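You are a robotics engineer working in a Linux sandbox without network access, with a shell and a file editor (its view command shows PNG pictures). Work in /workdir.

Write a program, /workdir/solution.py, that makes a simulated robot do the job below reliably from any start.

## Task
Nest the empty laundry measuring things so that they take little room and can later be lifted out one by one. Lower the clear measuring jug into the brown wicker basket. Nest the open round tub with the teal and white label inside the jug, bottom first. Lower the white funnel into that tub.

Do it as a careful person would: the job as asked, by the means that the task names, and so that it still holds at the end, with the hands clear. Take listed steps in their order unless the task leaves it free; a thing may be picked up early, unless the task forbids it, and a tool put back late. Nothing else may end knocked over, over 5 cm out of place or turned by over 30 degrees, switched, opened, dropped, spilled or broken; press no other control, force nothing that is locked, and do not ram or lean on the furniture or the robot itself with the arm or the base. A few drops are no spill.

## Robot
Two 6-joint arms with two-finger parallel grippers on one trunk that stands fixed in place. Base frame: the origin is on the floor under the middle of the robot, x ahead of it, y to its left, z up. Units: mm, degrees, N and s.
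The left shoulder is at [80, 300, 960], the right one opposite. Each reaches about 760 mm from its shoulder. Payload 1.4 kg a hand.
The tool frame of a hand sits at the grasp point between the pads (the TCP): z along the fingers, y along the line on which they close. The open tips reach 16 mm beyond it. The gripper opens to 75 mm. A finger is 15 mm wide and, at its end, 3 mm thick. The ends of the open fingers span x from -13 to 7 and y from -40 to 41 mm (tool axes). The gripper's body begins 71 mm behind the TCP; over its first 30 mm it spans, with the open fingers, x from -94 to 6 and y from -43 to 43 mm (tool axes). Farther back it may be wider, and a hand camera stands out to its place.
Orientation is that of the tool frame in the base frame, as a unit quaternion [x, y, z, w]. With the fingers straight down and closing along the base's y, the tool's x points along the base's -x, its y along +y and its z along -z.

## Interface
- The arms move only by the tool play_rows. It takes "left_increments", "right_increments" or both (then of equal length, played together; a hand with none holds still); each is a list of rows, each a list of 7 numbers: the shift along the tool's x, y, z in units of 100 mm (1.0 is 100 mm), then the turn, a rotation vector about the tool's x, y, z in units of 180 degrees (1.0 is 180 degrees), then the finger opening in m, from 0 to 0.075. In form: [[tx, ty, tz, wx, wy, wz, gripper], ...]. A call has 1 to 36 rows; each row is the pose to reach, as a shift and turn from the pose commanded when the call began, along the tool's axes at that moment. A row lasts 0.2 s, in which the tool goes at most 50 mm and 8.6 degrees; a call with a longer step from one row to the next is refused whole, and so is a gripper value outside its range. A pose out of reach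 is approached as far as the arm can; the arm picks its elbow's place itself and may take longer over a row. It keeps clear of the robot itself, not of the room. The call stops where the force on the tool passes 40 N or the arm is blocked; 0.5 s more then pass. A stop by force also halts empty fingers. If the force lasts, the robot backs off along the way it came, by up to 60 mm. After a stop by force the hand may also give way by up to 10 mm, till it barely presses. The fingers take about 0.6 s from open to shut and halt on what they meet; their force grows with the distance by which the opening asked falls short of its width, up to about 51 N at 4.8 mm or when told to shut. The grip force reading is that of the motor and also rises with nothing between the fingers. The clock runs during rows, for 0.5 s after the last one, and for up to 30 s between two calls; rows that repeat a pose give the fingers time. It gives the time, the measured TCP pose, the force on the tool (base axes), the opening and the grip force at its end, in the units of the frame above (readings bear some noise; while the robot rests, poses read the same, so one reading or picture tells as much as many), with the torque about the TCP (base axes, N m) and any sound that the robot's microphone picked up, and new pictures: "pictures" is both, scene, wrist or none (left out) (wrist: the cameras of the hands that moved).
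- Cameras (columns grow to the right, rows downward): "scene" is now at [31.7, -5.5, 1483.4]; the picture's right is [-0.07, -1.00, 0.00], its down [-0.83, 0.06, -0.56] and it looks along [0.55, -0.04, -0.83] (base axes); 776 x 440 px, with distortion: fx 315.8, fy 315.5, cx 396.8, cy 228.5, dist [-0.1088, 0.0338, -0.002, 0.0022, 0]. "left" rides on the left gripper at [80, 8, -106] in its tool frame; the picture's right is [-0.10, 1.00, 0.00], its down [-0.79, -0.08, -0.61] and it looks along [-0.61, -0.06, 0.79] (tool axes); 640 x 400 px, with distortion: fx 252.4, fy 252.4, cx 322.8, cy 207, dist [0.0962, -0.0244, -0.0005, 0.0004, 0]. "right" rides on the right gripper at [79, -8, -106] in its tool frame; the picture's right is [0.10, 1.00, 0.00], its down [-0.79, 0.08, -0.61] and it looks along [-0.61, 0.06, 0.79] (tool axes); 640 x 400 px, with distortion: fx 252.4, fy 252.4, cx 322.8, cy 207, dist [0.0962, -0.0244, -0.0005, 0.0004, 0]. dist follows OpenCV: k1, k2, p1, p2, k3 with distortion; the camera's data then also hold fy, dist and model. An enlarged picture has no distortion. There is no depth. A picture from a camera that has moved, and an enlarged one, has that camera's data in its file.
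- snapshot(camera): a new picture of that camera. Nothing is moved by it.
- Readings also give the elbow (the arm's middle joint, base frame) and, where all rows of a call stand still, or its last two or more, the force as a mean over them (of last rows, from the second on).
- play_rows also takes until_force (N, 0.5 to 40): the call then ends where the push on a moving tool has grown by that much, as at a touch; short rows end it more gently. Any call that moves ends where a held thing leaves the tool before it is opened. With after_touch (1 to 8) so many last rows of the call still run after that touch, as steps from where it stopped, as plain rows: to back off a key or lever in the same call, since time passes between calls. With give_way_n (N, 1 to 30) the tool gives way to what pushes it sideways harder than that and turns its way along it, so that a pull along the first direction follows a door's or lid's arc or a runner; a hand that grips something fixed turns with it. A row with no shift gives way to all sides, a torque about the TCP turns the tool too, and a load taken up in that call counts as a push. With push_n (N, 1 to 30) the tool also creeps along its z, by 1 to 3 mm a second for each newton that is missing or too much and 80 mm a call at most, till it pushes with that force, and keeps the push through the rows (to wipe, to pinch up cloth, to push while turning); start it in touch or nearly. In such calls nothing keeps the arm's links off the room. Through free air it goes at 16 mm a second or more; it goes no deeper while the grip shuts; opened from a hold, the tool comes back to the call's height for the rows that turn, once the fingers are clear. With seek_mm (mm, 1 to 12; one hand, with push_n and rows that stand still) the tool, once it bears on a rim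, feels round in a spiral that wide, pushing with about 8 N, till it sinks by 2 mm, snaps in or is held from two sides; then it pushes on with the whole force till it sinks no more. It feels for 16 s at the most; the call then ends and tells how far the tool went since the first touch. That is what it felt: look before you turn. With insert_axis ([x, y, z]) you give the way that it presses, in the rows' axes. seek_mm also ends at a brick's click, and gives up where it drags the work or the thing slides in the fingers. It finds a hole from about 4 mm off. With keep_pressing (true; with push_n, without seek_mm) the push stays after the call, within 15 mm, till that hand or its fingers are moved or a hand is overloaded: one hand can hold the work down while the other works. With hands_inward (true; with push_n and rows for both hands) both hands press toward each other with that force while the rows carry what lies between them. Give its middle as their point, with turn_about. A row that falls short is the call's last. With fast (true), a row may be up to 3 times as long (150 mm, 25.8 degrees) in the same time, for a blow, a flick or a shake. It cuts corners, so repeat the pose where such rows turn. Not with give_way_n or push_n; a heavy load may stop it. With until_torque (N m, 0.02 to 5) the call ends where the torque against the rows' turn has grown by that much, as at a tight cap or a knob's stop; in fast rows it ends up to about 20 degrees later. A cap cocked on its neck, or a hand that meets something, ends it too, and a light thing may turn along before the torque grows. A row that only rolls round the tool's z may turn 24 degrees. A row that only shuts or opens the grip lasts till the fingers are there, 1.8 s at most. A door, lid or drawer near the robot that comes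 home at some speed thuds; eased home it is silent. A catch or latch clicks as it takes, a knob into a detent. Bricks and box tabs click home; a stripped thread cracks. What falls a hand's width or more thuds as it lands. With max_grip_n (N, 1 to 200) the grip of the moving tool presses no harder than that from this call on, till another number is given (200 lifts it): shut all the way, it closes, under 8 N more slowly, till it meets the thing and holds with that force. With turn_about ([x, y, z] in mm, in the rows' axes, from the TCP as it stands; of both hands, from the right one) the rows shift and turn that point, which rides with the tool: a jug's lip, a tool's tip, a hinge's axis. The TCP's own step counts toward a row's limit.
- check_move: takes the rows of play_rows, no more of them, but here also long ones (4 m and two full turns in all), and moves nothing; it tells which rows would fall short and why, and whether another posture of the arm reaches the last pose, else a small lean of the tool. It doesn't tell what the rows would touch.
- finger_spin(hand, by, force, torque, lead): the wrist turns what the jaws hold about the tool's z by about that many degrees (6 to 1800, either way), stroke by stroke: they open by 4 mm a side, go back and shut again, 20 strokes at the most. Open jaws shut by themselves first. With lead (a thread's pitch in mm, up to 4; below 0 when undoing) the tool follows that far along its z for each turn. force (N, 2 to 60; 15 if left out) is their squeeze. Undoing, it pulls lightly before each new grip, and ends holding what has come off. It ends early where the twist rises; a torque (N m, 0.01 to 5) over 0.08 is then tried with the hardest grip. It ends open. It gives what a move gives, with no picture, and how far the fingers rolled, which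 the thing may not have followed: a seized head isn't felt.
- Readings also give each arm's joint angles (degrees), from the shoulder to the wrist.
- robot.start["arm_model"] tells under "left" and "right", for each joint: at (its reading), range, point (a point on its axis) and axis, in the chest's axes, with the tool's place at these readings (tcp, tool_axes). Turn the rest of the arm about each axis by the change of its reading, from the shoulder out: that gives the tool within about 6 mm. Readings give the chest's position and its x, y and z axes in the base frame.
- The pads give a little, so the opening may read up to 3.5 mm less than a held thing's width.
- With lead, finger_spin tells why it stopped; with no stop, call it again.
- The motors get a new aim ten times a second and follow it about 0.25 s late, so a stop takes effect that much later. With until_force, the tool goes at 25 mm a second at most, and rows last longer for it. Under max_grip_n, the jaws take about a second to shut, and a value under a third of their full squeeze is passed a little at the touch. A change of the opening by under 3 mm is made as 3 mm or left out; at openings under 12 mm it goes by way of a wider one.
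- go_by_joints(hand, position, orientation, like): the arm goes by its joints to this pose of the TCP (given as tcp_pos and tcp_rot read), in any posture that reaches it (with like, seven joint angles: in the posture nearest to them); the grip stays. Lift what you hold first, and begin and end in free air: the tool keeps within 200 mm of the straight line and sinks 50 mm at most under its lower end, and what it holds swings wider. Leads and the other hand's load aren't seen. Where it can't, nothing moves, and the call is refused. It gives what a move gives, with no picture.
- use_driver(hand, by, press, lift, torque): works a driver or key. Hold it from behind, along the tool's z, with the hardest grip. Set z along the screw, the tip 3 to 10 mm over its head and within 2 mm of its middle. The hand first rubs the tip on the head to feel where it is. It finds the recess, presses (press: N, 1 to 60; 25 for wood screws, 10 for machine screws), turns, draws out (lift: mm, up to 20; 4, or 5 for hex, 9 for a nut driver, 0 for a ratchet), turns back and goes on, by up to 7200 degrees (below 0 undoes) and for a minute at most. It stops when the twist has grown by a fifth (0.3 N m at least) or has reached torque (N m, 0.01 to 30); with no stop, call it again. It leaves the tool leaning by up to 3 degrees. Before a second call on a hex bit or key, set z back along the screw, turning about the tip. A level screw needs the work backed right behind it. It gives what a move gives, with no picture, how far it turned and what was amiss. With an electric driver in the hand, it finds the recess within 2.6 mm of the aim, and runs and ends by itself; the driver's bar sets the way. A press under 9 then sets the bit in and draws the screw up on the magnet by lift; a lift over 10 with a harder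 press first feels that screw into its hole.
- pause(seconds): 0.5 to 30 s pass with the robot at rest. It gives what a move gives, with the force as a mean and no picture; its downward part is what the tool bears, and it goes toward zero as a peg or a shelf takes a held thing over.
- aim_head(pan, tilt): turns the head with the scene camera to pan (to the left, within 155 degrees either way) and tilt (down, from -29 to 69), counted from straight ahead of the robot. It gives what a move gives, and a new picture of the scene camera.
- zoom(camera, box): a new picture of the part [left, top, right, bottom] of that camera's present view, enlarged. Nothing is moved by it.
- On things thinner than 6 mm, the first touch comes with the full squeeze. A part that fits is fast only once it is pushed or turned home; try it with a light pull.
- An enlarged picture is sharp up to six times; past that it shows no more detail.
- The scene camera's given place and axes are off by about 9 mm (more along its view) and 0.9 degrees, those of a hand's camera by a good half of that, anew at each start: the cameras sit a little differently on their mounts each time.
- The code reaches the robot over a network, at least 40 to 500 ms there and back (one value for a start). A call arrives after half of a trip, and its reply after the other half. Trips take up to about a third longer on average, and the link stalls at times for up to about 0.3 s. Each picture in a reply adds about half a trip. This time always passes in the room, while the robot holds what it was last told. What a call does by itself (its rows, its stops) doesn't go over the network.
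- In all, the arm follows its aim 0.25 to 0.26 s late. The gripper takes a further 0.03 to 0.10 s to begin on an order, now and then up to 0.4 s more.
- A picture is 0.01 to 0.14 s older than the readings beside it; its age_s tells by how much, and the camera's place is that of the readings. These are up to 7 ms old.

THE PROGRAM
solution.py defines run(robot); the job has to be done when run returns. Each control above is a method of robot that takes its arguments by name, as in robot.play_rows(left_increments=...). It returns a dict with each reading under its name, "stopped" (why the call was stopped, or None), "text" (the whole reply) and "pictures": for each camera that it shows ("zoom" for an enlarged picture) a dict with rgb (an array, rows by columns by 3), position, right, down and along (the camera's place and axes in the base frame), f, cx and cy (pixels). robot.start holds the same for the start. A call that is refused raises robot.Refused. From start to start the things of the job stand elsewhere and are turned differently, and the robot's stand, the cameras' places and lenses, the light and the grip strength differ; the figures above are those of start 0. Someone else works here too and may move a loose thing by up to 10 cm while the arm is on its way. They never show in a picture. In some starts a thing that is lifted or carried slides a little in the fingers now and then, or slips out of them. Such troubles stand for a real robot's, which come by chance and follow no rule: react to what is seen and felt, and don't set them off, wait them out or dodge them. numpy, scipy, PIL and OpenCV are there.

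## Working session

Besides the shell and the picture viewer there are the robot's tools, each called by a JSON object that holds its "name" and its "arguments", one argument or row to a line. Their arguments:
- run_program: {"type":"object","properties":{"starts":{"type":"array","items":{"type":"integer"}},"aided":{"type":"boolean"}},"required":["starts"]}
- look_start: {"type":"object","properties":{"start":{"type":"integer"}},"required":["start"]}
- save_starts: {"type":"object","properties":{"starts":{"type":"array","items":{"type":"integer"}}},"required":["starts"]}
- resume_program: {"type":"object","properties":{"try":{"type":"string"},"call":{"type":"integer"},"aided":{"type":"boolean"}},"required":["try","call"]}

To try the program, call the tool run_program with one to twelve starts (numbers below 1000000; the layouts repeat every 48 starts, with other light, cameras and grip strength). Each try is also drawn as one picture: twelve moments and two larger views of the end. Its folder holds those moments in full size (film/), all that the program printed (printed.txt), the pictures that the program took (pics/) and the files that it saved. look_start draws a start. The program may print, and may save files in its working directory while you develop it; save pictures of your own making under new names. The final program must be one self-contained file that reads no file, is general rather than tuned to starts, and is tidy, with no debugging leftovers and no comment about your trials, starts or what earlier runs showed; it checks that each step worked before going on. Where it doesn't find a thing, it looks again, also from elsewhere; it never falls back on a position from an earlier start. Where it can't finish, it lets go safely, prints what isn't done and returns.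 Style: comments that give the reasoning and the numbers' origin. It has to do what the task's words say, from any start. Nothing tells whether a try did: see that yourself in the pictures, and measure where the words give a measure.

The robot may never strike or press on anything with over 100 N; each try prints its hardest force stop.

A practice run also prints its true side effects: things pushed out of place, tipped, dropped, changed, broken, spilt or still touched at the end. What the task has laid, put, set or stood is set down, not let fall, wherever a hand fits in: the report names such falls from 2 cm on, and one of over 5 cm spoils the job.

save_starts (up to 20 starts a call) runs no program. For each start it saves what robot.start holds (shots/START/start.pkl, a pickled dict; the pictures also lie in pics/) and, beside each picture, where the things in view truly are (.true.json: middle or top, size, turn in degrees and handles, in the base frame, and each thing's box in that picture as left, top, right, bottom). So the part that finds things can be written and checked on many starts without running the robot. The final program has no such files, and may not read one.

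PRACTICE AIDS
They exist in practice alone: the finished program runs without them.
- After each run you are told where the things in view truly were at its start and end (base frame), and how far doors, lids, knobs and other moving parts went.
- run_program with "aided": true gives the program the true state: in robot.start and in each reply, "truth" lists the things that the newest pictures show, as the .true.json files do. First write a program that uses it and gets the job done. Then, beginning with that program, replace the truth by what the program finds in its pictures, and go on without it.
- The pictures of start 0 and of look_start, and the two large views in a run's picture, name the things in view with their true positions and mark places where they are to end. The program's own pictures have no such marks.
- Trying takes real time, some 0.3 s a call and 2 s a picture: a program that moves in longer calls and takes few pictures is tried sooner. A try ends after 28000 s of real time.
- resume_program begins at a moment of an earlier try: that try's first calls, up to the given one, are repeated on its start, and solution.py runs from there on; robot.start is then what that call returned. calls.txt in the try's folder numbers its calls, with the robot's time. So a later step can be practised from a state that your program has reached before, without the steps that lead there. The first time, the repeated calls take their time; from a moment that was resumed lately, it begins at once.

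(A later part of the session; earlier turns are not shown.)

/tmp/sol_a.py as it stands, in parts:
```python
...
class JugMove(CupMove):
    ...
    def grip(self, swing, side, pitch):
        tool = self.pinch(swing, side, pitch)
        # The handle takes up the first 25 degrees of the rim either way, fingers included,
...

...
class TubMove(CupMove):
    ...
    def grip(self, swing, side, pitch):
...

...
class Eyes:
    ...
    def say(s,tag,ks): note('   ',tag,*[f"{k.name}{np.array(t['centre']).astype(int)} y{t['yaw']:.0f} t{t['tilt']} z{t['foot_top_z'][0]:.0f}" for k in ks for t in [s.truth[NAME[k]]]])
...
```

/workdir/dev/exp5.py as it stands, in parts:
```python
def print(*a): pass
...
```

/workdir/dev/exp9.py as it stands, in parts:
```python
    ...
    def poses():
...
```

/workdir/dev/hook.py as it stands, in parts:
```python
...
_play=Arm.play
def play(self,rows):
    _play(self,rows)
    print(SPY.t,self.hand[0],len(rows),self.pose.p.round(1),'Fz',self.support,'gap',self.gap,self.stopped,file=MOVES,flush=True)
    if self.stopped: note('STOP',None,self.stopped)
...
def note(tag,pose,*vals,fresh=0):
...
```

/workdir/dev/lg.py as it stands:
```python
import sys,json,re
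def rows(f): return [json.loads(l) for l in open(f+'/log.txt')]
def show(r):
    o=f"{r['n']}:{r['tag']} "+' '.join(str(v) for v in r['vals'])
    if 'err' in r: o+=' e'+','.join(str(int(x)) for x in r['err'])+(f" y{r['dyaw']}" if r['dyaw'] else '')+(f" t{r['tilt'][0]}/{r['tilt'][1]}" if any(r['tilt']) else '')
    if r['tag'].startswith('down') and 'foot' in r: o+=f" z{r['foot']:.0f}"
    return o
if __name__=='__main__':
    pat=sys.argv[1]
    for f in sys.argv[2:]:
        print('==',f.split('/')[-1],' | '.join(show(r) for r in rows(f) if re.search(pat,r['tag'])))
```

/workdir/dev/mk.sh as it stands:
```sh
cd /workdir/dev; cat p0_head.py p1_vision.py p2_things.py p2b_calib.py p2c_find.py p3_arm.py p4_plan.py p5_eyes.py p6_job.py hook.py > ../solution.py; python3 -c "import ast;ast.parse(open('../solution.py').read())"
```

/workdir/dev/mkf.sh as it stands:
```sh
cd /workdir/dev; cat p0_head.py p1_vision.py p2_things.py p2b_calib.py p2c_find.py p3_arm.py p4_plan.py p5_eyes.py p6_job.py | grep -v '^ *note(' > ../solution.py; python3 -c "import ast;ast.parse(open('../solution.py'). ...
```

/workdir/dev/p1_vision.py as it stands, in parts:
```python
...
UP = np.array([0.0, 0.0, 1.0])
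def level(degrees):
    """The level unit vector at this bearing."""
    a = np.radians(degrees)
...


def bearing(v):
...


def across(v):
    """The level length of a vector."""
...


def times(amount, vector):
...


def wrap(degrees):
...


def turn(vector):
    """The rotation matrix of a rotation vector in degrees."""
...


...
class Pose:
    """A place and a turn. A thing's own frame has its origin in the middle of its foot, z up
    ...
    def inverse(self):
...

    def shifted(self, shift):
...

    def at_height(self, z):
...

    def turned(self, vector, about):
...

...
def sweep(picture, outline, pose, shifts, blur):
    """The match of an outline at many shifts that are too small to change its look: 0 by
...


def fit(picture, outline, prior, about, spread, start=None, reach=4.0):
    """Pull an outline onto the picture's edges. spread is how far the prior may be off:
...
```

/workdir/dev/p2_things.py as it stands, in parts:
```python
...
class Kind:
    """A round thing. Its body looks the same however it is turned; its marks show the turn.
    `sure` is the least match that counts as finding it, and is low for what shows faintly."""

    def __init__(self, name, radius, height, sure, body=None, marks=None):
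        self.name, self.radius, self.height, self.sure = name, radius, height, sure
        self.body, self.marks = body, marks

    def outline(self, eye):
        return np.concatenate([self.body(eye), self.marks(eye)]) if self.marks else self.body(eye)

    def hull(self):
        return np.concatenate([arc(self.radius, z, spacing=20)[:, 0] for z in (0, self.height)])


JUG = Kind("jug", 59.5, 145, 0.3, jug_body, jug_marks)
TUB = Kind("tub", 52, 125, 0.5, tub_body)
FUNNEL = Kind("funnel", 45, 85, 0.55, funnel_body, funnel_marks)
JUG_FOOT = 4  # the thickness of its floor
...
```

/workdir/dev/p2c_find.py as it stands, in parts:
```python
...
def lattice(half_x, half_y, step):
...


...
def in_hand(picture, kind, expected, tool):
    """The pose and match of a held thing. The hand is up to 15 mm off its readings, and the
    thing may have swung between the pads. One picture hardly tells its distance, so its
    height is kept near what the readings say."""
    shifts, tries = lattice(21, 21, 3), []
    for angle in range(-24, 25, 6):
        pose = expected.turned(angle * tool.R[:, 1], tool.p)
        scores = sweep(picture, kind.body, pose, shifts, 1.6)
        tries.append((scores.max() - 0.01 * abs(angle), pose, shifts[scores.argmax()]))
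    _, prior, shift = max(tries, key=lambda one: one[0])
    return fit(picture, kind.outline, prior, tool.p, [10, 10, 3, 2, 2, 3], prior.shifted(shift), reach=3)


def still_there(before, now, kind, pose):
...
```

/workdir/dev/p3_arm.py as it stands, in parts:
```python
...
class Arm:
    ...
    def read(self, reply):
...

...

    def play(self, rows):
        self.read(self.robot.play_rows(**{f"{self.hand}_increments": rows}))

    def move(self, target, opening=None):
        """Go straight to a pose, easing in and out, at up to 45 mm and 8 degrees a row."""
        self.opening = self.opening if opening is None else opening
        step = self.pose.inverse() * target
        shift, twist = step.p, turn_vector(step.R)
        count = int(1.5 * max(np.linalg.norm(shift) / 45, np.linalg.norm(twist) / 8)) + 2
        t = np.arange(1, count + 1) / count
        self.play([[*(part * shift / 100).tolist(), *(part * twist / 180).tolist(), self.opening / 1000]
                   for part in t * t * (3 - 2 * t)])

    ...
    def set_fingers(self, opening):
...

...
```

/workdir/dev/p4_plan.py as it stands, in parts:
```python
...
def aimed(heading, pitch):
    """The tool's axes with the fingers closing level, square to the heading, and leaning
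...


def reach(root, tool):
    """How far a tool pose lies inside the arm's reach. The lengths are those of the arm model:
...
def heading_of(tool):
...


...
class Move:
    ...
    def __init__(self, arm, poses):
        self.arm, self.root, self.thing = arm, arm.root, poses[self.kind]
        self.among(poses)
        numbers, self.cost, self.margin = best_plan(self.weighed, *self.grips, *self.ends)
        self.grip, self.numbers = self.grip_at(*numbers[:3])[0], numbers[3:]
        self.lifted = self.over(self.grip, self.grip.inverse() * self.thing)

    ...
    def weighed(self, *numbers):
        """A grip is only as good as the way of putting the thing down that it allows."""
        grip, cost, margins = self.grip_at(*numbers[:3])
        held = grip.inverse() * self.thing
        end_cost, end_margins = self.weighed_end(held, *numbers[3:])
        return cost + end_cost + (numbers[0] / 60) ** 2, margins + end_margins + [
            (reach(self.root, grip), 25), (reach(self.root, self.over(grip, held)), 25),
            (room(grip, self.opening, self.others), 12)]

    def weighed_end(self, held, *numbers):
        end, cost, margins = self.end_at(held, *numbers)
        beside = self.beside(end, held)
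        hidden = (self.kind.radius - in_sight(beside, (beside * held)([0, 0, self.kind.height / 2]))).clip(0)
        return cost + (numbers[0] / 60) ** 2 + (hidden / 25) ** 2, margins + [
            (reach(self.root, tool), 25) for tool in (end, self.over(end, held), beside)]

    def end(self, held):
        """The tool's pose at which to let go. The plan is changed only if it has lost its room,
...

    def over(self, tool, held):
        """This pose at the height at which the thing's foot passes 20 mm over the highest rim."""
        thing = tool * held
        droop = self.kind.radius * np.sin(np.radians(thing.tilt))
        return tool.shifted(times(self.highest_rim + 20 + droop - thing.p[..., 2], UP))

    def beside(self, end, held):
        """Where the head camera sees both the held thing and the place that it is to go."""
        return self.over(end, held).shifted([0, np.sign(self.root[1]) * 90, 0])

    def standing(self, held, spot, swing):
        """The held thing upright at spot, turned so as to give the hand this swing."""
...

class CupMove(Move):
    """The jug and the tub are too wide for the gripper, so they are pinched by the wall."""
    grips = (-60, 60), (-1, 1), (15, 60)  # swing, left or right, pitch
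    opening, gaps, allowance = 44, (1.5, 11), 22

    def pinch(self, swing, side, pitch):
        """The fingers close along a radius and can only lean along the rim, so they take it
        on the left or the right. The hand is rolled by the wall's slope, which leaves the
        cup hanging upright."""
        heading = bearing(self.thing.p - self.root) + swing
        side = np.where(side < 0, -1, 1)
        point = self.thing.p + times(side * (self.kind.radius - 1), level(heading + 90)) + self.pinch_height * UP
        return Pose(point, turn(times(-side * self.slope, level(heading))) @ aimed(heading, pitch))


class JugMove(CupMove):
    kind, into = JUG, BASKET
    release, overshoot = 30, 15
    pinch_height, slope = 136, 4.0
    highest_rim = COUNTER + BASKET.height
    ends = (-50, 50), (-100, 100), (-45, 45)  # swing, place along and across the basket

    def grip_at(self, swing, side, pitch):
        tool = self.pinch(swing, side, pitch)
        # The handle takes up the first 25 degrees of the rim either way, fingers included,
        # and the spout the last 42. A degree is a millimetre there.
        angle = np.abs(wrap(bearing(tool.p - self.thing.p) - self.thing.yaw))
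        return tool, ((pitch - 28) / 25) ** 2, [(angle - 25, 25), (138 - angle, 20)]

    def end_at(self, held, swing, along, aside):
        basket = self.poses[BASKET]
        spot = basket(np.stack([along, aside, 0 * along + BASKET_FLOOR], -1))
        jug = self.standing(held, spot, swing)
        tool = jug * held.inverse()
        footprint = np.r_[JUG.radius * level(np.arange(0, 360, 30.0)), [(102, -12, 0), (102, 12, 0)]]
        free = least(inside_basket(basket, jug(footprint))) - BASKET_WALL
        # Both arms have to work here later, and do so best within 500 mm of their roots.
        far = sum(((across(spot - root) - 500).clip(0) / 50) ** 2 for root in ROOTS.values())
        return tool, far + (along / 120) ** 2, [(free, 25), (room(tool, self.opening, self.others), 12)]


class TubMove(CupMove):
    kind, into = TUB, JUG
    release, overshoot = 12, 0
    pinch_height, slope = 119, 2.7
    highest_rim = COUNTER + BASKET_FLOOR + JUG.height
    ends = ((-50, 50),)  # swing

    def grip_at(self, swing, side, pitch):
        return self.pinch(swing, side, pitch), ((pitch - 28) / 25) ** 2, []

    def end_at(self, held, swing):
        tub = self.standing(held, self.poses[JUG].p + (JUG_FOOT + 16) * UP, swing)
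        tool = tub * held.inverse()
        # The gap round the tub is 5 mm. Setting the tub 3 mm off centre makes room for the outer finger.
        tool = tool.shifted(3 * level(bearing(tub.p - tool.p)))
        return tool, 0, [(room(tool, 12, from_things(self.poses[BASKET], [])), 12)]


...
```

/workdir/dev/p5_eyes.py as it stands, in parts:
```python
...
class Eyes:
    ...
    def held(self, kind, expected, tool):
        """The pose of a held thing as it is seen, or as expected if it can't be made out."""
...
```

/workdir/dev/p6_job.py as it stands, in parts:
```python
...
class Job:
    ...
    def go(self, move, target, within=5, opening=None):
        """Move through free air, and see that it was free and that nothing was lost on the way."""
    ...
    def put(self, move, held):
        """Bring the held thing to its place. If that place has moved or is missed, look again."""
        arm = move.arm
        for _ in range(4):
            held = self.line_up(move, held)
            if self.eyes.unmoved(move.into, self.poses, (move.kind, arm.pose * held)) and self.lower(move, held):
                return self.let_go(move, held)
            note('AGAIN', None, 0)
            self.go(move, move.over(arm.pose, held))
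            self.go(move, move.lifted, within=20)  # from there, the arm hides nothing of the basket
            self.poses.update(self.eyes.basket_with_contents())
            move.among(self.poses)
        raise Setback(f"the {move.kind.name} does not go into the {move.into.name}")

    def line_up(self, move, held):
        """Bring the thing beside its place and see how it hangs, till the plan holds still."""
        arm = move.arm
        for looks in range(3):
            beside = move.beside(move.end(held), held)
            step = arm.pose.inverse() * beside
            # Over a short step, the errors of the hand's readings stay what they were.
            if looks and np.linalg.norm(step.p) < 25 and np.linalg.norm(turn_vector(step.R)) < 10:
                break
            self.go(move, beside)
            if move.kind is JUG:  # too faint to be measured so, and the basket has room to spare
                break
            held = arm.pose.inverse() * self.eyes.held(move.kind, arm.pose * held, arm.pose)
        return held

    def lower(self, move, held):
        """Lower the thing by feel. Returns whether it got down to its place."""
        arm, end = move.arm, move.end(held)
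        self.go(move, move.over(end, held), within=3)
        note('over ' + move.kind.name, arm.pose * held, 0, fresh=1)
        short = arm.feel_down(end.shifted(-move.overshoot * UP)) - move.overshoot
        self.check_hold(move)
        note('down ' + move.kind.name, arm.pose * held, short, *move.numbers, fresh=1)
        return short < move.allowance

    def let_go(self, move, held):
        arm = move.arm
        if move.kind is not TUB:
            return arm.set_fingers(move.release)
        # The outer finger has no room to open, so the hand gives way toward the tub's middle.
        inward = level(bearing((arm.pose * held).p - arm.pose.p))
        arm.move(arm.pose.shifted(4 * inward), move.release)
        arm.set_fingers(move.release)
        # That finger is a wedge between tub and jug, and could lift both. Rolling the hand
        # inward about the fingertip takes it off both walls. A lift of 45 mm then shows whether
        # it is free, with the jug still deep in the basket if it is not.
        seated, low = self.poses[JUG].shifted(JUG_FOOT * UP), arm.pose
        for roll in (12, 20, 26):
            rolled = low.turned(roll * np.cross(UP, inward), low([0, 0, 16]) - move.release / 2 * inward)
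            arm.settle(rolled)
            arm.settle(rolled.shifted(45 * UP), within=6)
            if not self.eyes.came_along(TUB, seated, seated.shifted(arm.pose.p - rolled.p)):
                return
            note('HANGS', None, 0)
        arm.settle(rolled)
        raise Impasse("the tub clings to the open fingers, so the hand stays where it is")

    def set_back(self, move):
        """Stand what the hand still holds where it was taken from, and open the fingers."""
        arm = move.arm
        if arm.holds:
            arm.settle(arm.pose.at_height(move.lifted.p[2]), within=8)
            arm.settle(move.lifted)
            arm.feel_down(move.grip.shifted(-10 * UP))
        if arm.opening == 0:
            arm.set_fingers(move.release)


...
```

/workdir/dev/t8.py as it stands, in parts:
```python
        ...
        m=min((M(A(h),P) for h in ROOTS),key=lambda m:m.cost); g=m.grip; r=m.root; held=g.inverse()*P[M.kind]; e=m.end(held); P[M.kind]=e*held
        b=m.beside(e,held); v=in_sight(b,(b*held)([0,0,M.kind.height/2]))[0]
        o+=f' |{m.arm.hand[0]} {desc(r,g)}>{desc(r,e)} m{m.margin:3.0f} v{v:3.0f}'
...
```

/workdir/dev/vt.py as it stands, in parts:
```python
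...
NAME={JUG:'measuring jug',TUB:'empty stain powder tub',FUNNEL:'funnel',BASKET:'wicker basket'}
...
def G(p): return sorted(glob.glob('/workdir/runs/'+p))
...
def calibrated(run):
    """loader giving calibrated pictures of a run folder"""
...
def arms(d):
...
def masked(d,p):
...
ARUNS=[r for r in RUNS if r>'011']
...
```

```bash
cd /workdir/dev; sh mkf.sh; cat t13.py; cat vt.py; cat an.py; ls ../runs | tr '\n' ' ' | cut -c1-3000; nproc
```

```text
from vt import *
from lg import rows
from multiprocessing import Pool
def ih(picture,kind,expected,tool,pen,sz,st,yaw):
    shifts = lattice(21, 21, 3); tries = []
    for angle in range(-24, 25, 6):
        pose = expected.turned(angle * tool.R[:, 1], tool.p)
        scores = sweep(picture, kind.body, pose, shifts, 1.6)
        tries.append((scores.max() - pen * abs(angle), pose, shifts[scores.argmax()],angle))
    _, prior, shift,angle = max(tries, key=lambda one: one[0])
    return fit(picture, kind.outline, prior, tool.p, [10, 10, sz, st, st, yaw], prior.shifted(shift),reach=3)+(angle,)
V=[(.005,3,3,4),(.012,3,3,4),(.012,3,1.5,2),(.012,2,1,1.5),(.012,3,.5,1)]
def one(r):
    K=FUNNEL; out=[]
    for e in [x for x in rows('../runs/'+r) if x['tag']=='expected '+K.name]:
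        d,p=calibrated(r)(G(r+f"/{e['n']:03d}_*.pkl")[0]); p=masked(d,p); E=Pose(e['p'],e['R']); tool=arms(d)['right' if K is FUNNEL else 'left'].pose; t=d['truth'][NAME[K]]
        o=f"{r[-3:]} {np.array(e['err'],int)} t{E.tilt-t['tilt']:.0f}"; row=[e['err']+[E.tilt-t['tilt']]]
        for v in V:
            Q,m,a=ih(p,K,E,tool,*v); er=Q([7.5*(K is FUNNEL),0,K.height/2])-t['centre']; row.append([*er,Q.tilt-t['tilt']])
            o+=f" |{np.hypot(*er[:2]):.0f} t{Q.tilt-t['tilt']:.0f} a{a} {m:.2f}"
        out.append((o,row))
    return out
if __name__=='__main__':
  with Pool(2) as P: R=[x for y in P.map(one,[r for r in ARUNS if r>'015']) for x in y]
  for o,_ in R: print(o)
  S=np.array([r for _,r in R]); print(np.sqrt((S**2).mean(0)).round(1).tolist())
import sys,glob,pickle
for f in ('p0_head','p1_vision','p2_things','p2b_calib','p2c_find','p3_arm','p4_plan'): exec(open(f'/workdir/dev/{f}.py').read())
def ld(f):
    d=pickle.load(open(f,'rb')); k,v=list(d['rep']['pictures'].items())[0]; w=None
    if k=='zoom':
        r=os.path.dirname(f)
        if r not in WH:
            h=sorted(glob.glob(r+'/[0-9][0-9][0-9]_head.pkl')); WH[r]=ld(h[-1])[1].white if h else None
        w=WH[r]
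    return d,Picture(v,w)
WH={}
NAME={JUG:'measuring jug',TUB:'empty stain powder tub',FUNNEL:'funnel',BASKET:'wicker basket'}
KIND={k.name:k for k in NAME}
def truepose(d,k,like=None):
    t=d['truth'][NAME[k]]; R=turn(t['yaw']*UP)
    if like is not None and t['tilt']>2: R=turn(wrap(t['yaw']-like.yaw)*UP)@like.R
    P=Pose(np.array(t['centre'])-R@[{JUG:15,FUNNEL:7.5}.get(k,0),0,k.height/2],R)
    return P.at_height(t['foot_top_z'][0]) if t['tilt']==0 else P
def draw(pic,items,S=1,gamma=1,crop=None):
    im=cv2.resize((255*(pic.rgb.clip(0,255)/255)**gamma).astype(np.uint8),None,fx=S,fy=S,interpolation=cv2.INTER_CUBIC)
    for outline,pose,col in items:
        e=pic.project(pose(outline(pose.inverse()(pic.eye)))).mean(1)*S+(S-1)/2
        for u,v in e:
            if abs(u)<5000 and abs(v)<5000: cv2.circle(im,(int(u*16),int(v*16)),14,col,-1,cv2.LINE_AA,4)
    if crop is not None:
        u,v=(pic.project(crop[0])*S).astype(int); h=int(crop[1]*pic.scale(crop[0])*S)
        im=cv2.getRectSubPix(im,(2*h,2*h),(float(u),float(v)))
    return im
def sheet(ims,cols,w,h=None,out='/tmp/m.png'):
    ims=[cv2.resize(i,(w,h or int(w*i.shape[0]/i.shape[1])),interpolation=cv2.INTER_AREA) for i in ims]
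    H=max(i.shape[0] for i in ims); W=np.zeros((H*((len(ims)+cols-1)//cols),w*cols,3),np.uint8)
    for k,i in enumerate(ims): W[H*(k//cols):H*(k//cols)+i.shape[0],w*(k%cols):w*(k%cols+1)]=i
    cv2.imwrite(out,W[...,::-1])
def G(p): return sorted(glob.glob('/workdir/runs/'+p))
import os
def calibrated(run):
    """loader giving calibrated pictures of a run folder"""
    heads=[ld(f)[1] for f in G(run+'/[0-9][0-9][0-9]_head.pkl')]; c=f'/workdir/runs/{run}/cal.npy'
    if not os.path.exists(c): np.save(c,mount_error(heads))
    main=heads[-1]; true=main.remounted(np.load(c))
    def load(f):
        d,p=ld(f)
        if np.linalg.norm(p.eye-main.eye)<3: p.axes=p.axes@main.axes.T@true.axes; p.eye=true.eye
        return d,p
    return load
RUNS=[os.path.basename(r) for r in G('0[1-9][0-9]_start*') if glob.glob(r+'/[0-9][0-9][0-9]_head.pkl')]
def arms(d):
    out={}
    for h,a in d['arms'].items():
        A=Arm.__new__(Arm); A.pose=Pose(a['p'],a['R']); A.elbow=a['elbow']; A.gap=a['gap']; out[h]=A
    return out
def masked(d,p):
    for A in arms(d).values(): p=A.hiding(p)
    return p
ARUNS=[r for r in RUNS if r>'011']
def shade(p,im):
    im=im.copy(); im[p.clear==0]=im[p.clear==0]*[1,.6,.6]; return im
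def basket_views(runs=None):
    """(run, file, d, inside picture, basket pose) for each survey's basket close-up"""
    import json
    for r in runs or ARUNS:
        L=calibrated(r); fs=G(r+'/*z_basket.pkl')
        if not fs:
            ns=[x['n'] for x in map(json.loads,open(f'/workdir/runs/{r}/log.txt')) if x['tag']=='basket']
            fs=[G(r+f'/{n:03d}_*.pkl')[0] for n in ns[:5]]
        for f in fs:
            d,p=ld(f); 
            main=ld(G(r+'/[0-9][0-9][0-9]_head.pkl')[-1])[1]
            if np.linalg.norm(p.eye-main.eye)>3: continue
            d,p=L(f); B=truepose(d,BASKET)
            yield r,f,d,into_basket(masked(d,p),B),B
"""anomalies and ranges over runs"""
import sys,collections,numpy as np
from lg import rows,show
R=collections.defaultdict(list)
for f in sys.argv[1:]:
    rs=rows(f); odd=[]; seen=collections.Counter()
    for r in rs:
        t,v=r['tag'],r['vals']; e=r.get('err'); big=e and np.linalg.norm(e)
        if t in('SETBACK','STOP','HANGS'): odd.append(f"{r['n']}:{t} "+(v[0][:52] if t!='HANGS' else ''))
        elif t.startswith(('counter','nested','loose','basket')):
            R[t+(' true' if big is not None and big<30 else ' false')].append(v[0])
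            if big and 6<big<30 and t!='nested jug': odd.append(show(r))
        elif t=='hole':
            T,F=r['truth']['tub'],r['truth'].get('funnel',[0,0]); R['hole '+str(bool(np.hypot(T[0]-F[0],T[1]-F[1])<45))].append(v[0])
        elif t.startswith('unmoved'):
            R[t+(' true' if big<12 or (t=='unmoved jug' and big<32) else ' moved')].append(v[0])
        elif t.startswith('held'):
            R[t].append(v[0]); R[t+' err'].append(round(big,1))
        elif t.startswith('over'): R[t+' err'].append(round(np.hypot(*e[:2]),1))
        elif t.startswith('down'):
            R[t+' short'].append(v[0]); R[t+' fall'].append(r['foot']-{'jug':757,'tub':762,'funnel':764}[t.split()[1]]); seen[t]+=1
            if seen[t]>1 or v[0]>10: odd.append(show(r))
        elif t.startswith('along'): R['along there'].append(v[0]); R['along here'].append(v[1])
        elif t=='grip': R['gap '+('funnel' if v[1]>10 else 'cup')].append(v[1])
    if odd: print(f.split('/')[-1],' | '.join(odd))
print('; '.join(f"{k} n{len(v)} {min(v):g}..{max(v):g}" for k,v in sorted(R.items())))
002_start1 004_start3 005_start0 006_start0 007_start0 008_start0 009_start1 009_start11 009_start13 009_start18 009_start2 009_start25 009_start3 009_start4 009_start5 009_start6 009_start7 009_start9 010_start0 010_start12 010_start14 010_start17 010_start19 010_start26 010_start28 010_start8 011_start49 011_start50 012_start49 013_start51 013_start53 013_start56 013_start58 013_start66 013_start73 014_start48 014_start52 014_start54 015_start54 015_start55 015_start57 015_start59 015_start60 015_start61 015_start62 015_start64 015_start65 015_start67 016_start54 016_start55 016_start62 016_start64 016_start70 016_start71 016_start72 016_start74 017_start54 018_start54 019_start101 019_start102 019_start106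 019_start107 019_start114 019_start119 019_start77 019_start99 020_start100 020_start104 020_start106 020_start116 020_start123 020_start124 020_start147 020_start96 020_start97 020_start98 021_start96 022_start96 023_start96 024_start123 024_start124 024_start147 024_start96 025_start106 025_start147 025_start71 025_start96 026_start106 026_start147 026_start71 027_start147 028_start147 029_start147 030_start147 031_start106 031_start123 031_start124 031_start53 031_start54 031_start59 031_start71 031_start96 
2
```

```bash
cd /workdir/dev; cat > t23.py <<'E'
from vt import *
from lg import rows
from multiprocessing import Pool
import time
def ih(picture,kind,expected,tool,sz,slides):
    shifts = lattice(21, 21, 3); tries = []
    for slide in slides:
      for angle in range(-24, 25, 6):
        pose = expected.shifted(-slide*expected.R[:,2]).turned(angle * tool.R[:, 1], tool.p)
        scores = sweep(picture, kind.body, pose, shifts, 1.6)
        tries.append((scores.max() - .01 * abs(angle), pose, shifts[scores.argmax()],angle))
    _, prior, shift,angle = max(tries, key=lambda one: one[0])
    return fit(picture, kind.outline, prior, tool.p, [10, 10, sz, 2, 2, 3], prior.shifted(shift),reach=3)
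V=[(3,[0],0),(15,[0,15,30,45],0),(15,[0,15,30,45],25),(30,[0,15,30,45],0),(30,[0,15,30,45],25)]
def one(r):
    K=TUB; out=[]
    try: E0=[x for x in rows('../runs/'+r) if x['tag']=='expected '+K.name]
    except: return []
    for e in E0[:1]:
        d,p=calibrated(r)(G(r+f"/{e['n']:03d}_*.pkl")[0]); p=masked(d,p); E=Pose(e['p'],e['R']); tool=min(arms(d).values(),key=lambda a:across(a.pose.p-E.p)).pose; t=d['truth'][NAME[K]]
        o=f"{r[:3]}{r[9:]:>4} {np.array(e['err'],int)}"; row=[e['err']]
        for sz,sl,up in V:
            Q,m=ih(p,K,E.shifted(up*UP),tool.shifted(up*UP),sz,sl); er=Q([0,0,K.height/2])-t['centre']; row.append([*er])
            o+=f" |{np.hypot(*er[:2]):.0f} z{er[2]:.0f} {m:.2f}"
        out.append((o,row))
    return out
if __name__=='__main__':
  with Pool(2) as P: R=[x for y in P.map(one,[r for r in ARUNS if '015'<r<'021']) for x in y]
  for o,_ in R[-24:]: print(o)
  S=np.array([r for _,r in R]); print(len(S),np.sqrt((S**2).mean(0)).round(1).tolist(), S.mean(0).round(1).tolist(), np.abs(S).max(0).round().tolist())
E
time python3 t23.py
```

```text
015  65 [-2  0  3] |2 z-2 0.85 |2 z-2 0.85 |2 z-2 0.85 |2 z-2 0.85 |2 z-2 0.85
015  67 [-2 -4  2] |3 z-2 0.79 |3 z-2 0.80 |3 z-2 0.80 |3 z-2 0.79 |3 z-2 0.80
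016  54 [-4  3  1] |1 z-2 0.79 |1 z-2 0.79 |1 z-2 0.79 |1 z-2 0.79 |1 z-2 0.79
016  55 [-2 -7  3] |2 z-1 0.89 |2 z-1 0.89 |2 z-1 0.89 |2 z-1 0.89 |2 z-1 0.89
016  62 [-3 -4  1] |2 z-1 0.83 |2 z-2 0.83 |2 z-2 0.83 |2 z-2 0.83 |2 z-2 0.83
016  64 [-4 -1  2] |1 z-0 0.88 |1 z-1 0.88 |1 z-1 0.88 |1 z-1 0.88 |1 z-1 0.88
016  70 [-3 -5  2] |1 z-0 0.83 |2 z-0 0.83 |2 z-1 0.83 |2 z-0 0.83 |2 z-0 0.83
016  71 [-3 -1  3] |1 z-2 0.81 |1 z-3 0.81 |1 z-3 0.81 |1 z-3 0.81 |1 z-3 0.81
016  72 [-4 -3  1] |2 z-1 0.78 |2 z-2 0.78 |2 z-2 0.78 |2 z-2 0.78 |2 z-2 0.78
016  74 [-3  2  2] |2 z-2 0.81 |2 z-3 0.81 |2 z-2 0.81 |2 z-2 0.81 |2 z-2 0.81
019 101 [ 1 -2  2] |2 z-2 0.90 |2 z-2 0.90 |2 z-2 0.90 |2 z-2 0.90 |2 z-2 0.90
019 102 [-5  2  1] |2 z1 0.86 |2 z1 0.86 |2 z1 0.86 |2 z1 0.86 |2 z1 0.86
019 107 [-2  1 -1] |3 z-2 0.84 |3 z-2 0.84 |3 z-2 0.84 |3 z-2 0.84 |3 z-2 0.84
019 114 [ 2 -3  2] |4 z-2 0.78 |5 z-3 0.79 |4 z-3 0.79 |4 z-3 0.79 |4 z-3 0.79
019 119 [-2  0  3] |3 z-2 0.82 |3 z-3 0.82 |3 z-3 0.82 |3 z-3 0.82 |3 z-3 0.82
019  77 [-3  0  1] |2 z-2 0.84 |3 z-2 0.84 |3 z-2 0.84 |3 z-2 0.84 |3 z-2 0.84
019  99 [-1  3  1] |3 z-2 0.82 |4 z-2 0.82 |4 z-2 0.82 |4 z-2 0.82 |4 z-2 0.82
020 100 [-3 -1  2] |2 z-2 0.90 |2 z-3 0.90 |2 z-3 0.90 |2 z-3 0.90 |2 z-3 0.90
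020 104 [-1 -2  2] |3 z-2 0.85 |3 z-3 0.85 |3 z-3 0.85 |3 z-3 0.85 |3 z-3 0.85
020 106 [-3  1 10] |1 z-0 0.81 |2 z-1 0.82 |2 z-1 0.82 |2 z-1 0.82 |2 z-1 0.82
020 116 [-4 -6  6] |2 z-1 0.81 |3 z-2 0.81 |3 z-2 0.81 |2 z-2 0.81 |3 z-2 0.81
020 123 [-2  0  9] |2 z0 0.81 |3 z-1 0.82 |3 z-1 0.82 |3 z-1 0.82 |3 z-1 0.82
020  97 [-1 -1  7] |3 z1 0.86 |3 z0 0.86 |3 z0 0.86 |3 z0 0.86 |3 z0 0.86
020  98 [-4 -4  1] |2 z-1 0.93 |2 z-1 0.93 |2 z-1 0.93 |2 z-1 0.93 |2 z-1 0.93
32 [[3.5, 3.1, 3.8], [1.8, 1.0, 1.4], [2.2, 0.9, 1.8], [2.2, 0.9, 1.8], [2.2, 0.9, 1.8], [2.2, 0.9, 1.8]] [[-2.8, -1.3, 2.7], [1.5, -0.6, -1.1], [2.0, -0.5, -1.6], [2.0, -0.5, -1.6], [1.9, -0.5, -1.6], [2.0, -0.5, -1.6]] [[10.0, 7.0, 10.0], [4.0, 2.0, 2.0], [5.0, 2.0, 3.0], [4.0, 2.0, 3.0], [4.0, 2.0, 3.0], [4.0, 2.0, 3.0]]
real	0m50.106s
user	1m37.492s
sys	0m0.817s
```

```bash
cd /workdir/dev; mkdir -p bak1; cp p*.py bak1/; python3 - <<'E'
import re
def sub(f,a,b):
    s=open(f).read(); assert s.count(a)==1,(f,a,s.count(a)); open(f,'w').write(s.replace(a,b))
# vision
sub('p2c_find.py','''    """The pose and match of a held thing. The hand is up to 15 mm off its readings, and the
    thing may have swung between the pads. One picture hardly tells its distance, so its
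    height is kept near what the readings say."""
    shifts, tries = lattice(21, 21, 3), []
    for angle in range(-24, 25, 6):
        pose = expected.turned(angle * tool.R[:, 1], tool.p)
        scores = sweep(picture, kind.body, pose, shifts, 1.6)
        tries.append((scores.max() - 0.01 * abs(angle), pose, shifts[scores.argmax()]))
    _, prior, shift = max(tries, key=lambda one: one[0])
    return fit(picture, kind.outline, prior, tool.p, [10, 10, 3, 2, 2, 3], prior.shifted(shift), reach=3)
''','''    """The pose and match of a held thing. The hand is up to 15 mm off its readings, and the
    thing may have slid and swung between the pads. Its size in the picture tells its height."""
    shifts, tries = lattice(21, 21, 3), []
    for slide in range(0, kind.slide + 1, 15):
        for angle in range(-24, 25, 6):
            pose = expected.shifted(-slide * UP).turned(angle * tool.R[:, 1], tool.p)
            scores = sweep(picture, kind.body, pose, shifts, 1.6)
            tries.append((scores.max() - 0.01 * abs(angle), pose, shifts[scores.argmax()]))
    _, prior, shift = max(tries, key=lambda one: one[0])
    spread = [10, 10, kind.slide / 3, 2, 2, 3]
    return fit(picture, kind.outline, prior, tool.p, spread, prior.shifted(shift), reach=3)
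''')
E
cat > t24.py <<'E'
from vt import *
from lg import rows
from multiprocessing import Pool
V=[(9,0),(15,0),(30,0),(15,10),(9,10)]
def one(r):
    K=FUNNEL; out=[]
    try: E0=[x for x in rows('../runs/'+r) if x['tag']=='expected '+K.name]
    except: return []
    for e in E0[:2]:
        d,p=calibrated(r)(G(r+f"/{e['n']:03d}_*.pkl")[0]); p=masked(d,p); E=Pose(e['p'],e['R']); tool=min(arms(d).values(),key=lambda a:across(a.pose.p-E.p)).pose; t=d['truth'][NAME[K]]
        row=[e['err']]
        for K.slide,up in V:
            Q,m=in_hand(p,K,E.shifted(up*UP),tool.shifted(up*UP)); er=Q([7.5,0,K.height/2])-t['centre']; row.append([*er])
        out.append(row)
    return out
if __name__=='__main__':
  with Pool(2) as P: S=np.array([x for y in P.map(one,[r for r in ARUNS if '015'<r<'021']) for x in y])
  print(len(S),np.sqrt((S**2).mean(0)).round(1).tolist(), S.mean(0).round(1).tolist(), np.abs(S).max(0).round().tolist())
E
python3 t24.py
```

```text
34 [[3.5, 5.5, 3.1], [2.1, 2.2, 3.0], [5.6, 2.7, 8.2], [5.3, 2.6, 7.7], [3.3, 2.3, 5.0], [5.6, 1.8, 6.1]] [[1.1, 0.4, 0.9], [0.4, -1.5, -1.6], [5.4, -2.4, -8.0], [4.9, -2.3, -7.3], [2.5, -2.0, -4.3], [-4.6, -0.8, 4.7]] [[8.0, 18.0, 6.0], [6.0, 6.0, 6.0], [9.0, 7.0, 12.0], [11.0, 7.0, 12.0], [6.0, 6.0, 8.0], [11.0, 6.0, 13.0]]
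```

```bash
cd /workdir/dev; cat > ed.py <<'E'
def sub(f,a,b):
    s=open(f).read(); assert s.count(a)==1,(f,a[:60],s.count(a)); open(f,'w').write(s.replace(a,b))
E
python3 - <<'E'
from ed import sub
sub('p2_things.py','''    `sure` is the least match that counts as finding it, and is low for what shows faintly."""

    def __init__(self, name, radius, height, sure, body=None, marks=None):
        self.name, self.radius, self.height, self.sure = name, radius, height, sure
        self.body, self.marks = body, marks
''','''    `sure` is the least match that counts as finding it, and is low for what shows faintly.
    `slide` is how far it can slide in the fingers and still be held."""

    def __init__(self, name, radius, height, sure, slide=0, body=None, marks=None):
        self.name, self.radius, self.height, self.sure = name, radius, height, sure
        self.slide, self.body, self.marks = slide, body, marks
''')
sub('p2_things.py','''JUG = Kind("jug", 59.5, 145, 0.3, jug_body, jug_marks)
TUB = Kind("tub", 52, 125, 0.5, tub_body)
FUNNEL = Kind("funnel", 45, 85, 0.55, funnel_body, funnel_marks)''','''JUG = Kind("jug", 59.5, 145, 0.3, 45, jug_body, jug_marks)
TUB = Kind("tub", 52, 125, 0.5, 45, tub_body)
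FUNNEL = Kind("funnel", 45, 85, 0.55, 9, funnel_body, funnel_marks)''')
sub('p3_arm.py','''    def play(self, rows):
        self.read(self.robot.play_rows(**{f"{self.hand}_increments": rows}))

    def move(self, target, opening=None):
        """Go straight to a pose, easing in and out, at up to 45 mm and 8 degrees a row."""
''','''    def play(self, rows, squeeze=200):
        self.read(self.robot.play_rows(**{f"{self.hand}_increments": rows}, max_grip_n=squeeze))

    def move(self, target, opening=None):
        """Go straight to a pose, easing in and out, at up to 45 mm and 8 degrees a row, and at
        about half of that speed while something is held."""
''')
sub('p3_arm.py','''        count = int(1.5 * max(np.linalg.norm(shift) / 45, np.linalg.norm(twist) / 8)) + 2
''','''        pace = 25 if self.holds else 45
        count = min(int(1.5 * max(np.linalg.norm(shift) / pace, np.linalg.norm(twist) / 8)) + 2, 36)
''')
P='p4_plan.py'
sub(P,"self.lifted = self.over(self.grip, self.grip.inverse() * self.thing)","self.lifted = self.over(self.grip)")
sub(P,"reach(self.root, self.over(grip, held))","reach(self.root, self.over(grip))")
sub(P,"beside = self.beside(end, held)","beside = self.beside(end)")
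sub(P,"(end, self.over(end, held), beside)","(end, self.over(end), beside)")
sub(P,'''    def over(self, tool, held):
        """This pose at the height at which the thing's foot passes 20 mm over the highest rim."""
        thing = tool * held
        droop = self.kind.radius * np.sin(np.radians(thing.tilt))
        return tool.shifted(times(self.highest_rim + 20 + droop - thing.p[..., 2], UP))

    def beside(self, end, held):
        """Where the head camera sees both the held thing and the place that it is to go."""
        return self.over(end, held).shifted''','''    def over(self, tool):
        """This pose at the height at which the thing passes 10 mm over the highest rim, even
        if it has slid to the fingertips."""
        return tool.at_height(self.highest_rim + 10 + self.kind.height + 16)

    def beside(self, end):
        """Where the head camera sees both the held thing and the place that it is to go."""
        return self.over(end).shifted''')
sub(P,'''    opening, gaps, allowance = 44, (1.5, 11), 22
''','''    opening, gaps = 44, (1.5, 14)
''')
sub(P,'''        point = self.thing.p + times(side * (self.kind.radius - 1), level(heading + 90)) + self.pinch_height * UP
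        return Pose(point, turn(times(-side * self.slope, level(heading))) @ aimed(heading, pitch))
''','''        rim = self.thing.p + times(side * (self.kind.radius - 2), level(heading + 90)) + self.kind.height * UP
        # The deeper the pinch, the farther the cup can slide before it is lost. The flat fingers
        # then cross the rim in a chord of 50 mm, whose middle falls back as they lean.
        point = rim - times(self.depth * np.cos(np.radians(pitch)), UP) + times((pitch - 27) / 2, level(heading))
        return Pose(point, turn(times(-side * self.slope, level(heading))) @ aimed(heading, pitch))
''')
sub(P,'''    release, overshoot = 30, 15
    pinch_height, slope = 136, 4.0
''','''    release, overshoot, allowance = 44, 15, 55
    depth, slope = 35, 4.0
''')
sub(P,'''        # The handle takes up the first 25 degrees of the rim either way, fingers included,
        # and the spout the last 42. A degree is a millimetre there.
        angle = np.abs(wrap(bearing(tool.p - self.thing.p) - self.thing.yaw))
        return tool, ((pitch - 28) / 25) ** 2, [(angle - 25, 25), (138 - angle, 20)]
''','''        # The handle takes up the first 35 degrees of the rim either way, fingers included,
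        # and the spout the last 52. A degree is a millimetre there.
        angle = np.abs(wrap(heading_of(tool) + np.copysign(90, side) - self.thing.yaw))
        return tool, ((pitch - 28) / 25) ** 2, [(angle - 35, 20), (128 - angle, 15)]
''')
sub(P,'''    release, overshoot = 12, 0
    pinch_height, slope = 119, 2.7
''','''    release, overshoot, allowance = 12, 0, 12
    depth, slope = 28, 2.7
''')
sub(P,'''        tub = self.standing(held, self.poses[JUG].p + (JUG_FOOT + 16) * UP, swing)
        tool = tub * held.inverse()
        # The gap round the tub is 5 mm. Setting the tub 3 mm off centre makes room for the outer finger.
        tool = tool.shifted(3 * level(bearing(tub.p - tool.p)))
''','''        jug = self.poses[JUG]
        tub = self.standing(held, jug.p + JUG_FOOT * UP, swing)
        tool = tub * held.inverse()
        # The gap round the tub is 5 mm. Setting the tub 3 mm off centre makes room for the outer
        # finger, which thickens so fast that the TCP can go no more than 6 mm under the jug's rim.
        tool = tool.shifted(3 * level(bearing(tub.p - tool.p)))
        tool = tool.at_height(np.maximum(tool.p[..., 2], jug.p[2] + JUG.height - 6))
''')
J='p6_job.py'
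sub(J,"move.over(arm.pose, held)","move.over(arm.pose)")
sub(J,"move.beside(move.end(held), held)","move.beside(move.end(held))")
sub(J,"move.over(end, held)","move.over(end)")
sub(J,'''        if arm.opening == 0:
            arm.set_fingers(move.release)''','''        if arm.opening == 0:
            arm.set_fingers(move.opening)''')
sub('t8.py',"m.beside(e,held)","m.beside(e)")
sub('hook.py',"def play(self,rows):\n    _play(self,rows)","def play(self,rows,*a):\n    _play(self,rows,*a)")
E
python3 t8.py
```

```text
 0 |r sw -41 p 39>sw   9 p 39 m 12 v 91 |l sw  -6 p 36>sw   3 p 36 m 25 v 76 |r sw  41 p 55>sw  56 p 44 m  3 v 19 drop 23 1s
 1 |r sw -42 p 36>sw -25 p 36 m 14 v 72 |l sw   2 p 38>sw  -1 p 38 m 25 v 78 |r sw  64 p 59>sw  25 p 38 m  3 v 23 drop 3 1s
 2 |r sw -11 p 37>sw  10 p 37 m 16 v 91 |l sw  -7 p 33>sw   1 p 33 m 25 v 78 |r sw  28 p 54>sw   2 p 32 m  3 v 37 drop 1 1s
 3 |r sw  41 p 60>sw  -2 p 60 m  6 v -9 |l sw  -7 p 34>sw   2 p 34 m 25 v 84 |r sw -33 p 56>sw  54 p 55 m  3 v 24 drop 34 1s
 4 |r sw  18 p 39>sw -22 p 39 m 12 v 74 |l sw  -3 p 48>sw  11 p 48 m 12 v 65 |r sw -29 p 56>sw -17 p 39 m  3 v 50 drop 7 1s
 5 |r sw  53 p 39>sw  -3 p 39 m 12 v 85 |l sw  -6 p 39>sw   6 p 39 m 25 v 74 |r sw -69 p 57>sw  -1 p 40 m  3 v 53 drop 8 1s
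 6 |r sw -50 p 34>sw -28 p 34 m 12 v 66 |l sw  -7 p 28>sw  -6 p 28 m 35 v 84 |r sw -47 p 56>sw  -0 p 40 m  3 v 48 drop 7 1s
 7 |r sw -15 p 39>sw  -0 p 39 m 13 v 88 |l sw  -6 p 41>sw   6 p 41 m 25 v 72 |r sw -12 p 54>sw  -8 p 36 m  3 v 51 drop 3 1s
 8 |r sw -45 p 39>sw -45 p 39 m 12 v 54 |l sw  -6 p 44>sw   7 p 44 m 22 v 71 |r sw  22 p 62>sw   5 p 40 m  7 v 37 drop 0 1s
 9 |r sw -18 p 54>sw  17 p 54 m 12 v 93 |l sw  -6 p 45>sw   8 p 45 m 19 v 71 |r sw  47 p 62>sw  37 p 44 m  3 v 23 drop 10 1s
10 |r sw -48 p 40>sw  -5 p 40 m 11 v 83 |l sw  -6 p 37>sw   4 p 37 m 25 v 77 |r sw   6 p 39>sw  30 p 60 m  3 v 39 drop 35 1s
11 |r sw  33 p 55>sw  17 p 55 m 10 v 89 |l sw  -6 p 31>sw  -2 p 31 m 25 v 84 |r sw  46 p 62>sw  39 p 44 m  3 v 19 drop 9 1s
12 |r sw  -5 p 38>sw  -0 p 38 m 14 v 87 |l sw   7 p 42>sw  -5 p 42 m 25 v 79 |r sw  31 p 59>sw   5 p 37 m  6 v 35 drop 0 1s
13 |r sw -53 p 57>sw  21 p 57 m 10 v 94 |l sw  10 p 54>sw -24 p 54 m 12 v 87 |r sw  42 p 62>sw  31 p 44 m  3 v 20 drop 9 1s
14 |r sw -41 p 29>sw -30 p 29 m 19 v 71 |l sw  -6 p 29>sw  -4 p 29 m 25 v 81 |r sw -15 p 54>sw  -2 p 35 m  3 v 47 drop 3 1s
16 |r sw -15 p 39>sw -15 p 39 m 12 v 72 |l sw  -7 p 28>sw  -6 p 28 m 30 v 85 |r sw   6 p 62>sw   1 p 41 m  3 v 37 drop 0 1s
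17 |r sw -49 p 40>sw  -2 p 40 m 11 v 88 |l sw  -1 p 47>sw   7 p 47 m 16 v 69 |r sw  24 p 61>sw   4 p 38 m  7 v 37 drop 0 1s
18 |r sw -34 p 60>sw   5 p 60 m  6 v  2 |l sw  -5 p 53>sw  20 p 53 m 12 v 57 |r sw  33 p 58>sw -19 p 55 m  3 v 39 drop 35 1s
19 |r sw  -1 p 50>sw -38 p 50 m 11 v 44 |l sw  -6 p 40>sw   5 p 40 m 25 v 77 |r sw -34 p 55>sw -28 p 44 m  3 v 42 drop 23 1s
22 |r sw -53 p 48>sw  21 p 48 m 11 v 94 |l sw  -6 p 35>sw   3 p 35 m 25 v 78 |r sw -16 p 56>sw  -4 p 39 m  3 v 51 drop 6 1s
23 |r sw  14 p 38>sw  -5 p 38 m 13 v 84 |l sw  -7 p 38>sw   4 p 38 m 25 v 76 |r sw  57 p 62>sw  53 p 46 m  3 v 25 drop 13 1s
24 |r sw  -4 p 34>sw -32 p 34 m 12 v 64 |l sw  -7 p 28>sw  -5 p 28 m 25 v 84 |r sw -25 p 55>sw  -7 p 36 m  3 v 45 drop 4 1s
25 |r sw  47 p 39>sw  -7 p 39 m 12 v 75 |l sw  -2 p 31>sw  -6 p 31 m 25 v 84 |r sw -38 p 30>sw  28 p 53 m  3 v 42 drop 24 1s
26 |r sw -54 p 46>sw -35 p 46 m 10 v 53 |l sw   9 p 47>sw  -5 p 47 m 15 v 79 |r sw  24 p 62>sw  40 p 45 m  3 v 21 drop 11 1s
27 |l sw  23 p 56>sw -20 p 56 m 14 v 95 |l sw  -7 p 28>sw  -6 p 28 m 31 v 87 |r sw  42 p 62>sw -17 p 45 m  3 v 34 drop 11 1s
28 |r sw  25 p 54>sw  17 p 54 m 13 v 93 |l sw  -0 p 45>sw   6 p 45 m 19 v 73 |r sw  35 p 62>sw  33 p 44 m  3 v 22 drop 9 1s
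29 |r sw -33 p 39>sw  -6 p 39 m 12 v 81 |l sw  -7 p 32>sw  -1 p 32 m 25 v 82 |r sw  20 p 33>sw  22 p 55 m  3 v 43 drop 25 1s
```

```bash
cd /workdir/dev; python3 - <<'E'
from ed import sub
sub('p6_job.py','''        # The outer finger has no room to open, so the hand gives way toward the tub's middle.
''','''        for squeeze in (16, 8, 5, 3, 2, 1):
            arm.play([[0] * 7] * 5, squeeze)
            note('ease tub', arm.pose * held, squeeze, arm.gap, arm.pose.p[2], fresh=1)
        # The outer finger has no room to open, so the hand gives way toward the tub's middle.
''')
E
sh mk.sh; python3 t20.py 60
```

```text
81 bad [(13, 'tub', [682.0, 526.0], 662, -8, 60, -19)]
funnel drops >36: []
```

{"name": "run_program", "arguments": {
  "starts": [144,157],
  "aided": true
}}

```text
start 144: the program ran to its end; ended at 246 s after 200 calls; force stops 0; side effects: none; picture: runs/032_start144/film.png
truly, at the start (base frame, mm): measuring jug middle [464.0, -292.0, 822.0], turned 149.0 degrees; wicker basket middle [467.0, 22.0, 815.0], turned 96.0 degrees; empty stain powder tub middle [513.0, 313.0, 813.0], turned -12.0 degrees; funnel middle [579.0, -550.0, 792.0], turned 86.0 degrees; top left built-in cupboard drawer middle [559.0, 313.0, 556.0], slid to 0.0 (shut 0.0, open 353.0)
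truly, at the end (base frame, mm): measuring jug middle [469.0, 17.0, 830.0], turned 144.0 degrees; wicker basket middle [467.0, 22.0, 815.0], turned 96.0 degrees; empty stain powder tub middle [481.0, 10.0, 825.0], turned -34.0 degrees; funnel middle [472.0, 16.0, 820.0], turned 146.0 degrees
truly, parts that move: top left built-in cupboard drawer slides from 0 (shut) to 353 (open) mm: 0 at the start, 0 to 0 on the way, 0 at the end; work light rocker turns from -7 (shut) to 7 (open) degrees: 7 at the start, 7 to 7 on the way, 7 at the end; top right built-in cupboard drawer slides from 0 (shut) to 353 (open) mm: 0 at the start, 0 to 0 on the way, 0 at the end

start 157: the program ran to its end; ended at 280 s after 193 calls; force stops 0; side effects: none; picture: runs/032_start157/film.png
truly, at the start (base frame, mm): measuring jug middle [590.0, -210.0, 822.0], turned -82.0 degrees; wicker basket middle [550.0, 100.0, 815.0], turned -90.0 degrees; empty stain powder tub middle [616.0, 514.0, 813.0], turned -162.0 degrees; funnel middle [450.0, -460.0, 792.0], turned 55.0 degrees; top left built-in cupboard drawer middle [609.0, 413.0, 556.0], slid to 0.0 (shut 0.0, open 353.0)
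truly, at the end (base frame, mm): measuring jug middle [560.0, 21.0, 830.0], turned -21.0 degrees; wicker basket middle [550.0, 100.0, 815.0], turned -90.0 degrees; empty stain powder tub middle [546.0, 26.0, 825.0], turned 119.0 degrees; funnel middle [537.0, 33.0, 820.0], turned 143.0 degrees
truly, parts that move: top left built-in cupboard drawer slides from 0 (shut) to 353 (open) mm: 0 at the start, 0 to 0 on the way, 0 at the end; work light rocker turns from -7 (shut) to 7 (open) degrees: 7 at the start, 7 to 7 on the way, 7 at the end; lower floor light rocker turns from -7 (shut) to 7 (open) degrees: 7 at the start, 7 to 7 on the way, 7 at the end; top right built-in cupboard drawer slides from 0 (shut) to 353 (open) mm: 0 at the start, 0 to 0 on the way, 0 at the end
```

```bash
cd /workdir/dev; python3 lg.py 'plan|grip|expected|held|over|down|ease|along|SETB|HANG|STOP' ../runs/032_*
```

```text
== 032_start144 11:plan right 34.96 14.68 -40.63 -19.28 -15.93 | 12:grip -3.45 5.8 | 14:over jug 0.0 e-3,-3,2 t1/2 | 15:down jug 4.3 -40.63 -19.28 -15.93 e-2,-3,1 t0/4 z754 | 21:plan left 38.63 24.72 10.08 | 22:grip -1.7 6.0 | 23:expected tub 0.0 e-2,-1,2 t0/1 | 23:held tub 0.9 e2,0,-2 t1/1 | 25:over tub 0.0 e1,-1,-1 t1/1 | 26:down tub -0.9 10.08 e2,-2,-1 t1/1 z790 | 27:ease tub 16.0 6.3 895.2 e1,-2,-1 t1/1 | 28:ease tub 8.0 6.6 895.2 e2,-3,0 t1/2 | 29:ease tub 5.0 6.8 895.2 e2,-3,0 t1/2 | 30:ease tub 3.0 6.8 895.3 e2,-3,0 t1/2 | 31:ease tub 2.0 6.8 895.3 e2,-3,0 t1/2 | 32:ease tub 1.0 6.8 895.4 e2,-3,0 t1/2 | 33:along tub 0.74 0.34 | 38:plan right 62.0 2.54 46.48 9.47 16.05 | 39:grip -2.3 15.8 | 40:expected funnel 0.0 e2,-4,0 t24/25 | 40:held funnel 0.47 e0,-5,-1 y2 t22/25 | 42:over funnel 0.0 e0,-6,-1 y2 t24/27 | 43:down funnel 4.01 46.48 9.47 16.05 e-2,-5,-1 y3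 t24/27 z777
== 032_start157 11:plan right 56.41 9.56 15.92 -80.65 28.06 | 12:grip -2.09 7.7 | 14:over jug 0.0 e-7,-7,-3 y10 t1/8 | 15:down jug 3.9 15.92 -80.65 28.06 e-8,-8,-6 y10 t1/10 z750 | 21:plan left 53.55 11.93 -10.53 | 22:grip -2.75 10.1 | 23:expected tub 0.0 e-13,6,3 t1/9 | 23:held tub 0.88 e1,-1,-2 t10/9 | 25:over tub 0.0 e1,-2,-1 t0/1 | 26:down tub 7.0 -10.53 e-2,2,-1 t1/5 z787 | 27:ease tub 16.0 6.3 903.0 e-2,2,0 t1/5 | 28:ease tub 8.0 6.6 903.0 e-2,1,0 t1/5 | 29:ease tub 5.0 6.6 903.1 e-2,1,0 t1/5 | 30:ease tub 3.0 6.9 903.0 e-2,1,0 t1/5 | 31:ease tub 2.0 6.9 903.1 e-2,1,0 t1/5 | 32:ease tub 1.0 7.0 902.9 e-2,1,1 t1/5 | 33:along tub 0.81 0.33 | 38:plan right 54.79 2.75 45.56 3.41 29.72 | 39:grip 1.2 14.1 | 40:expected funnel 0.0 e-3,-3,2 t23/24 | 40:held funnel 0.6 e-3,-2,2 y2 t24/24 | 42:over funnel 0.0 e-1,-3,4 y1 t22/22 | 43:down funnel -1.75 45.56 3.41 29.72 e-1,-4,3 y1 t22/22 z787
```

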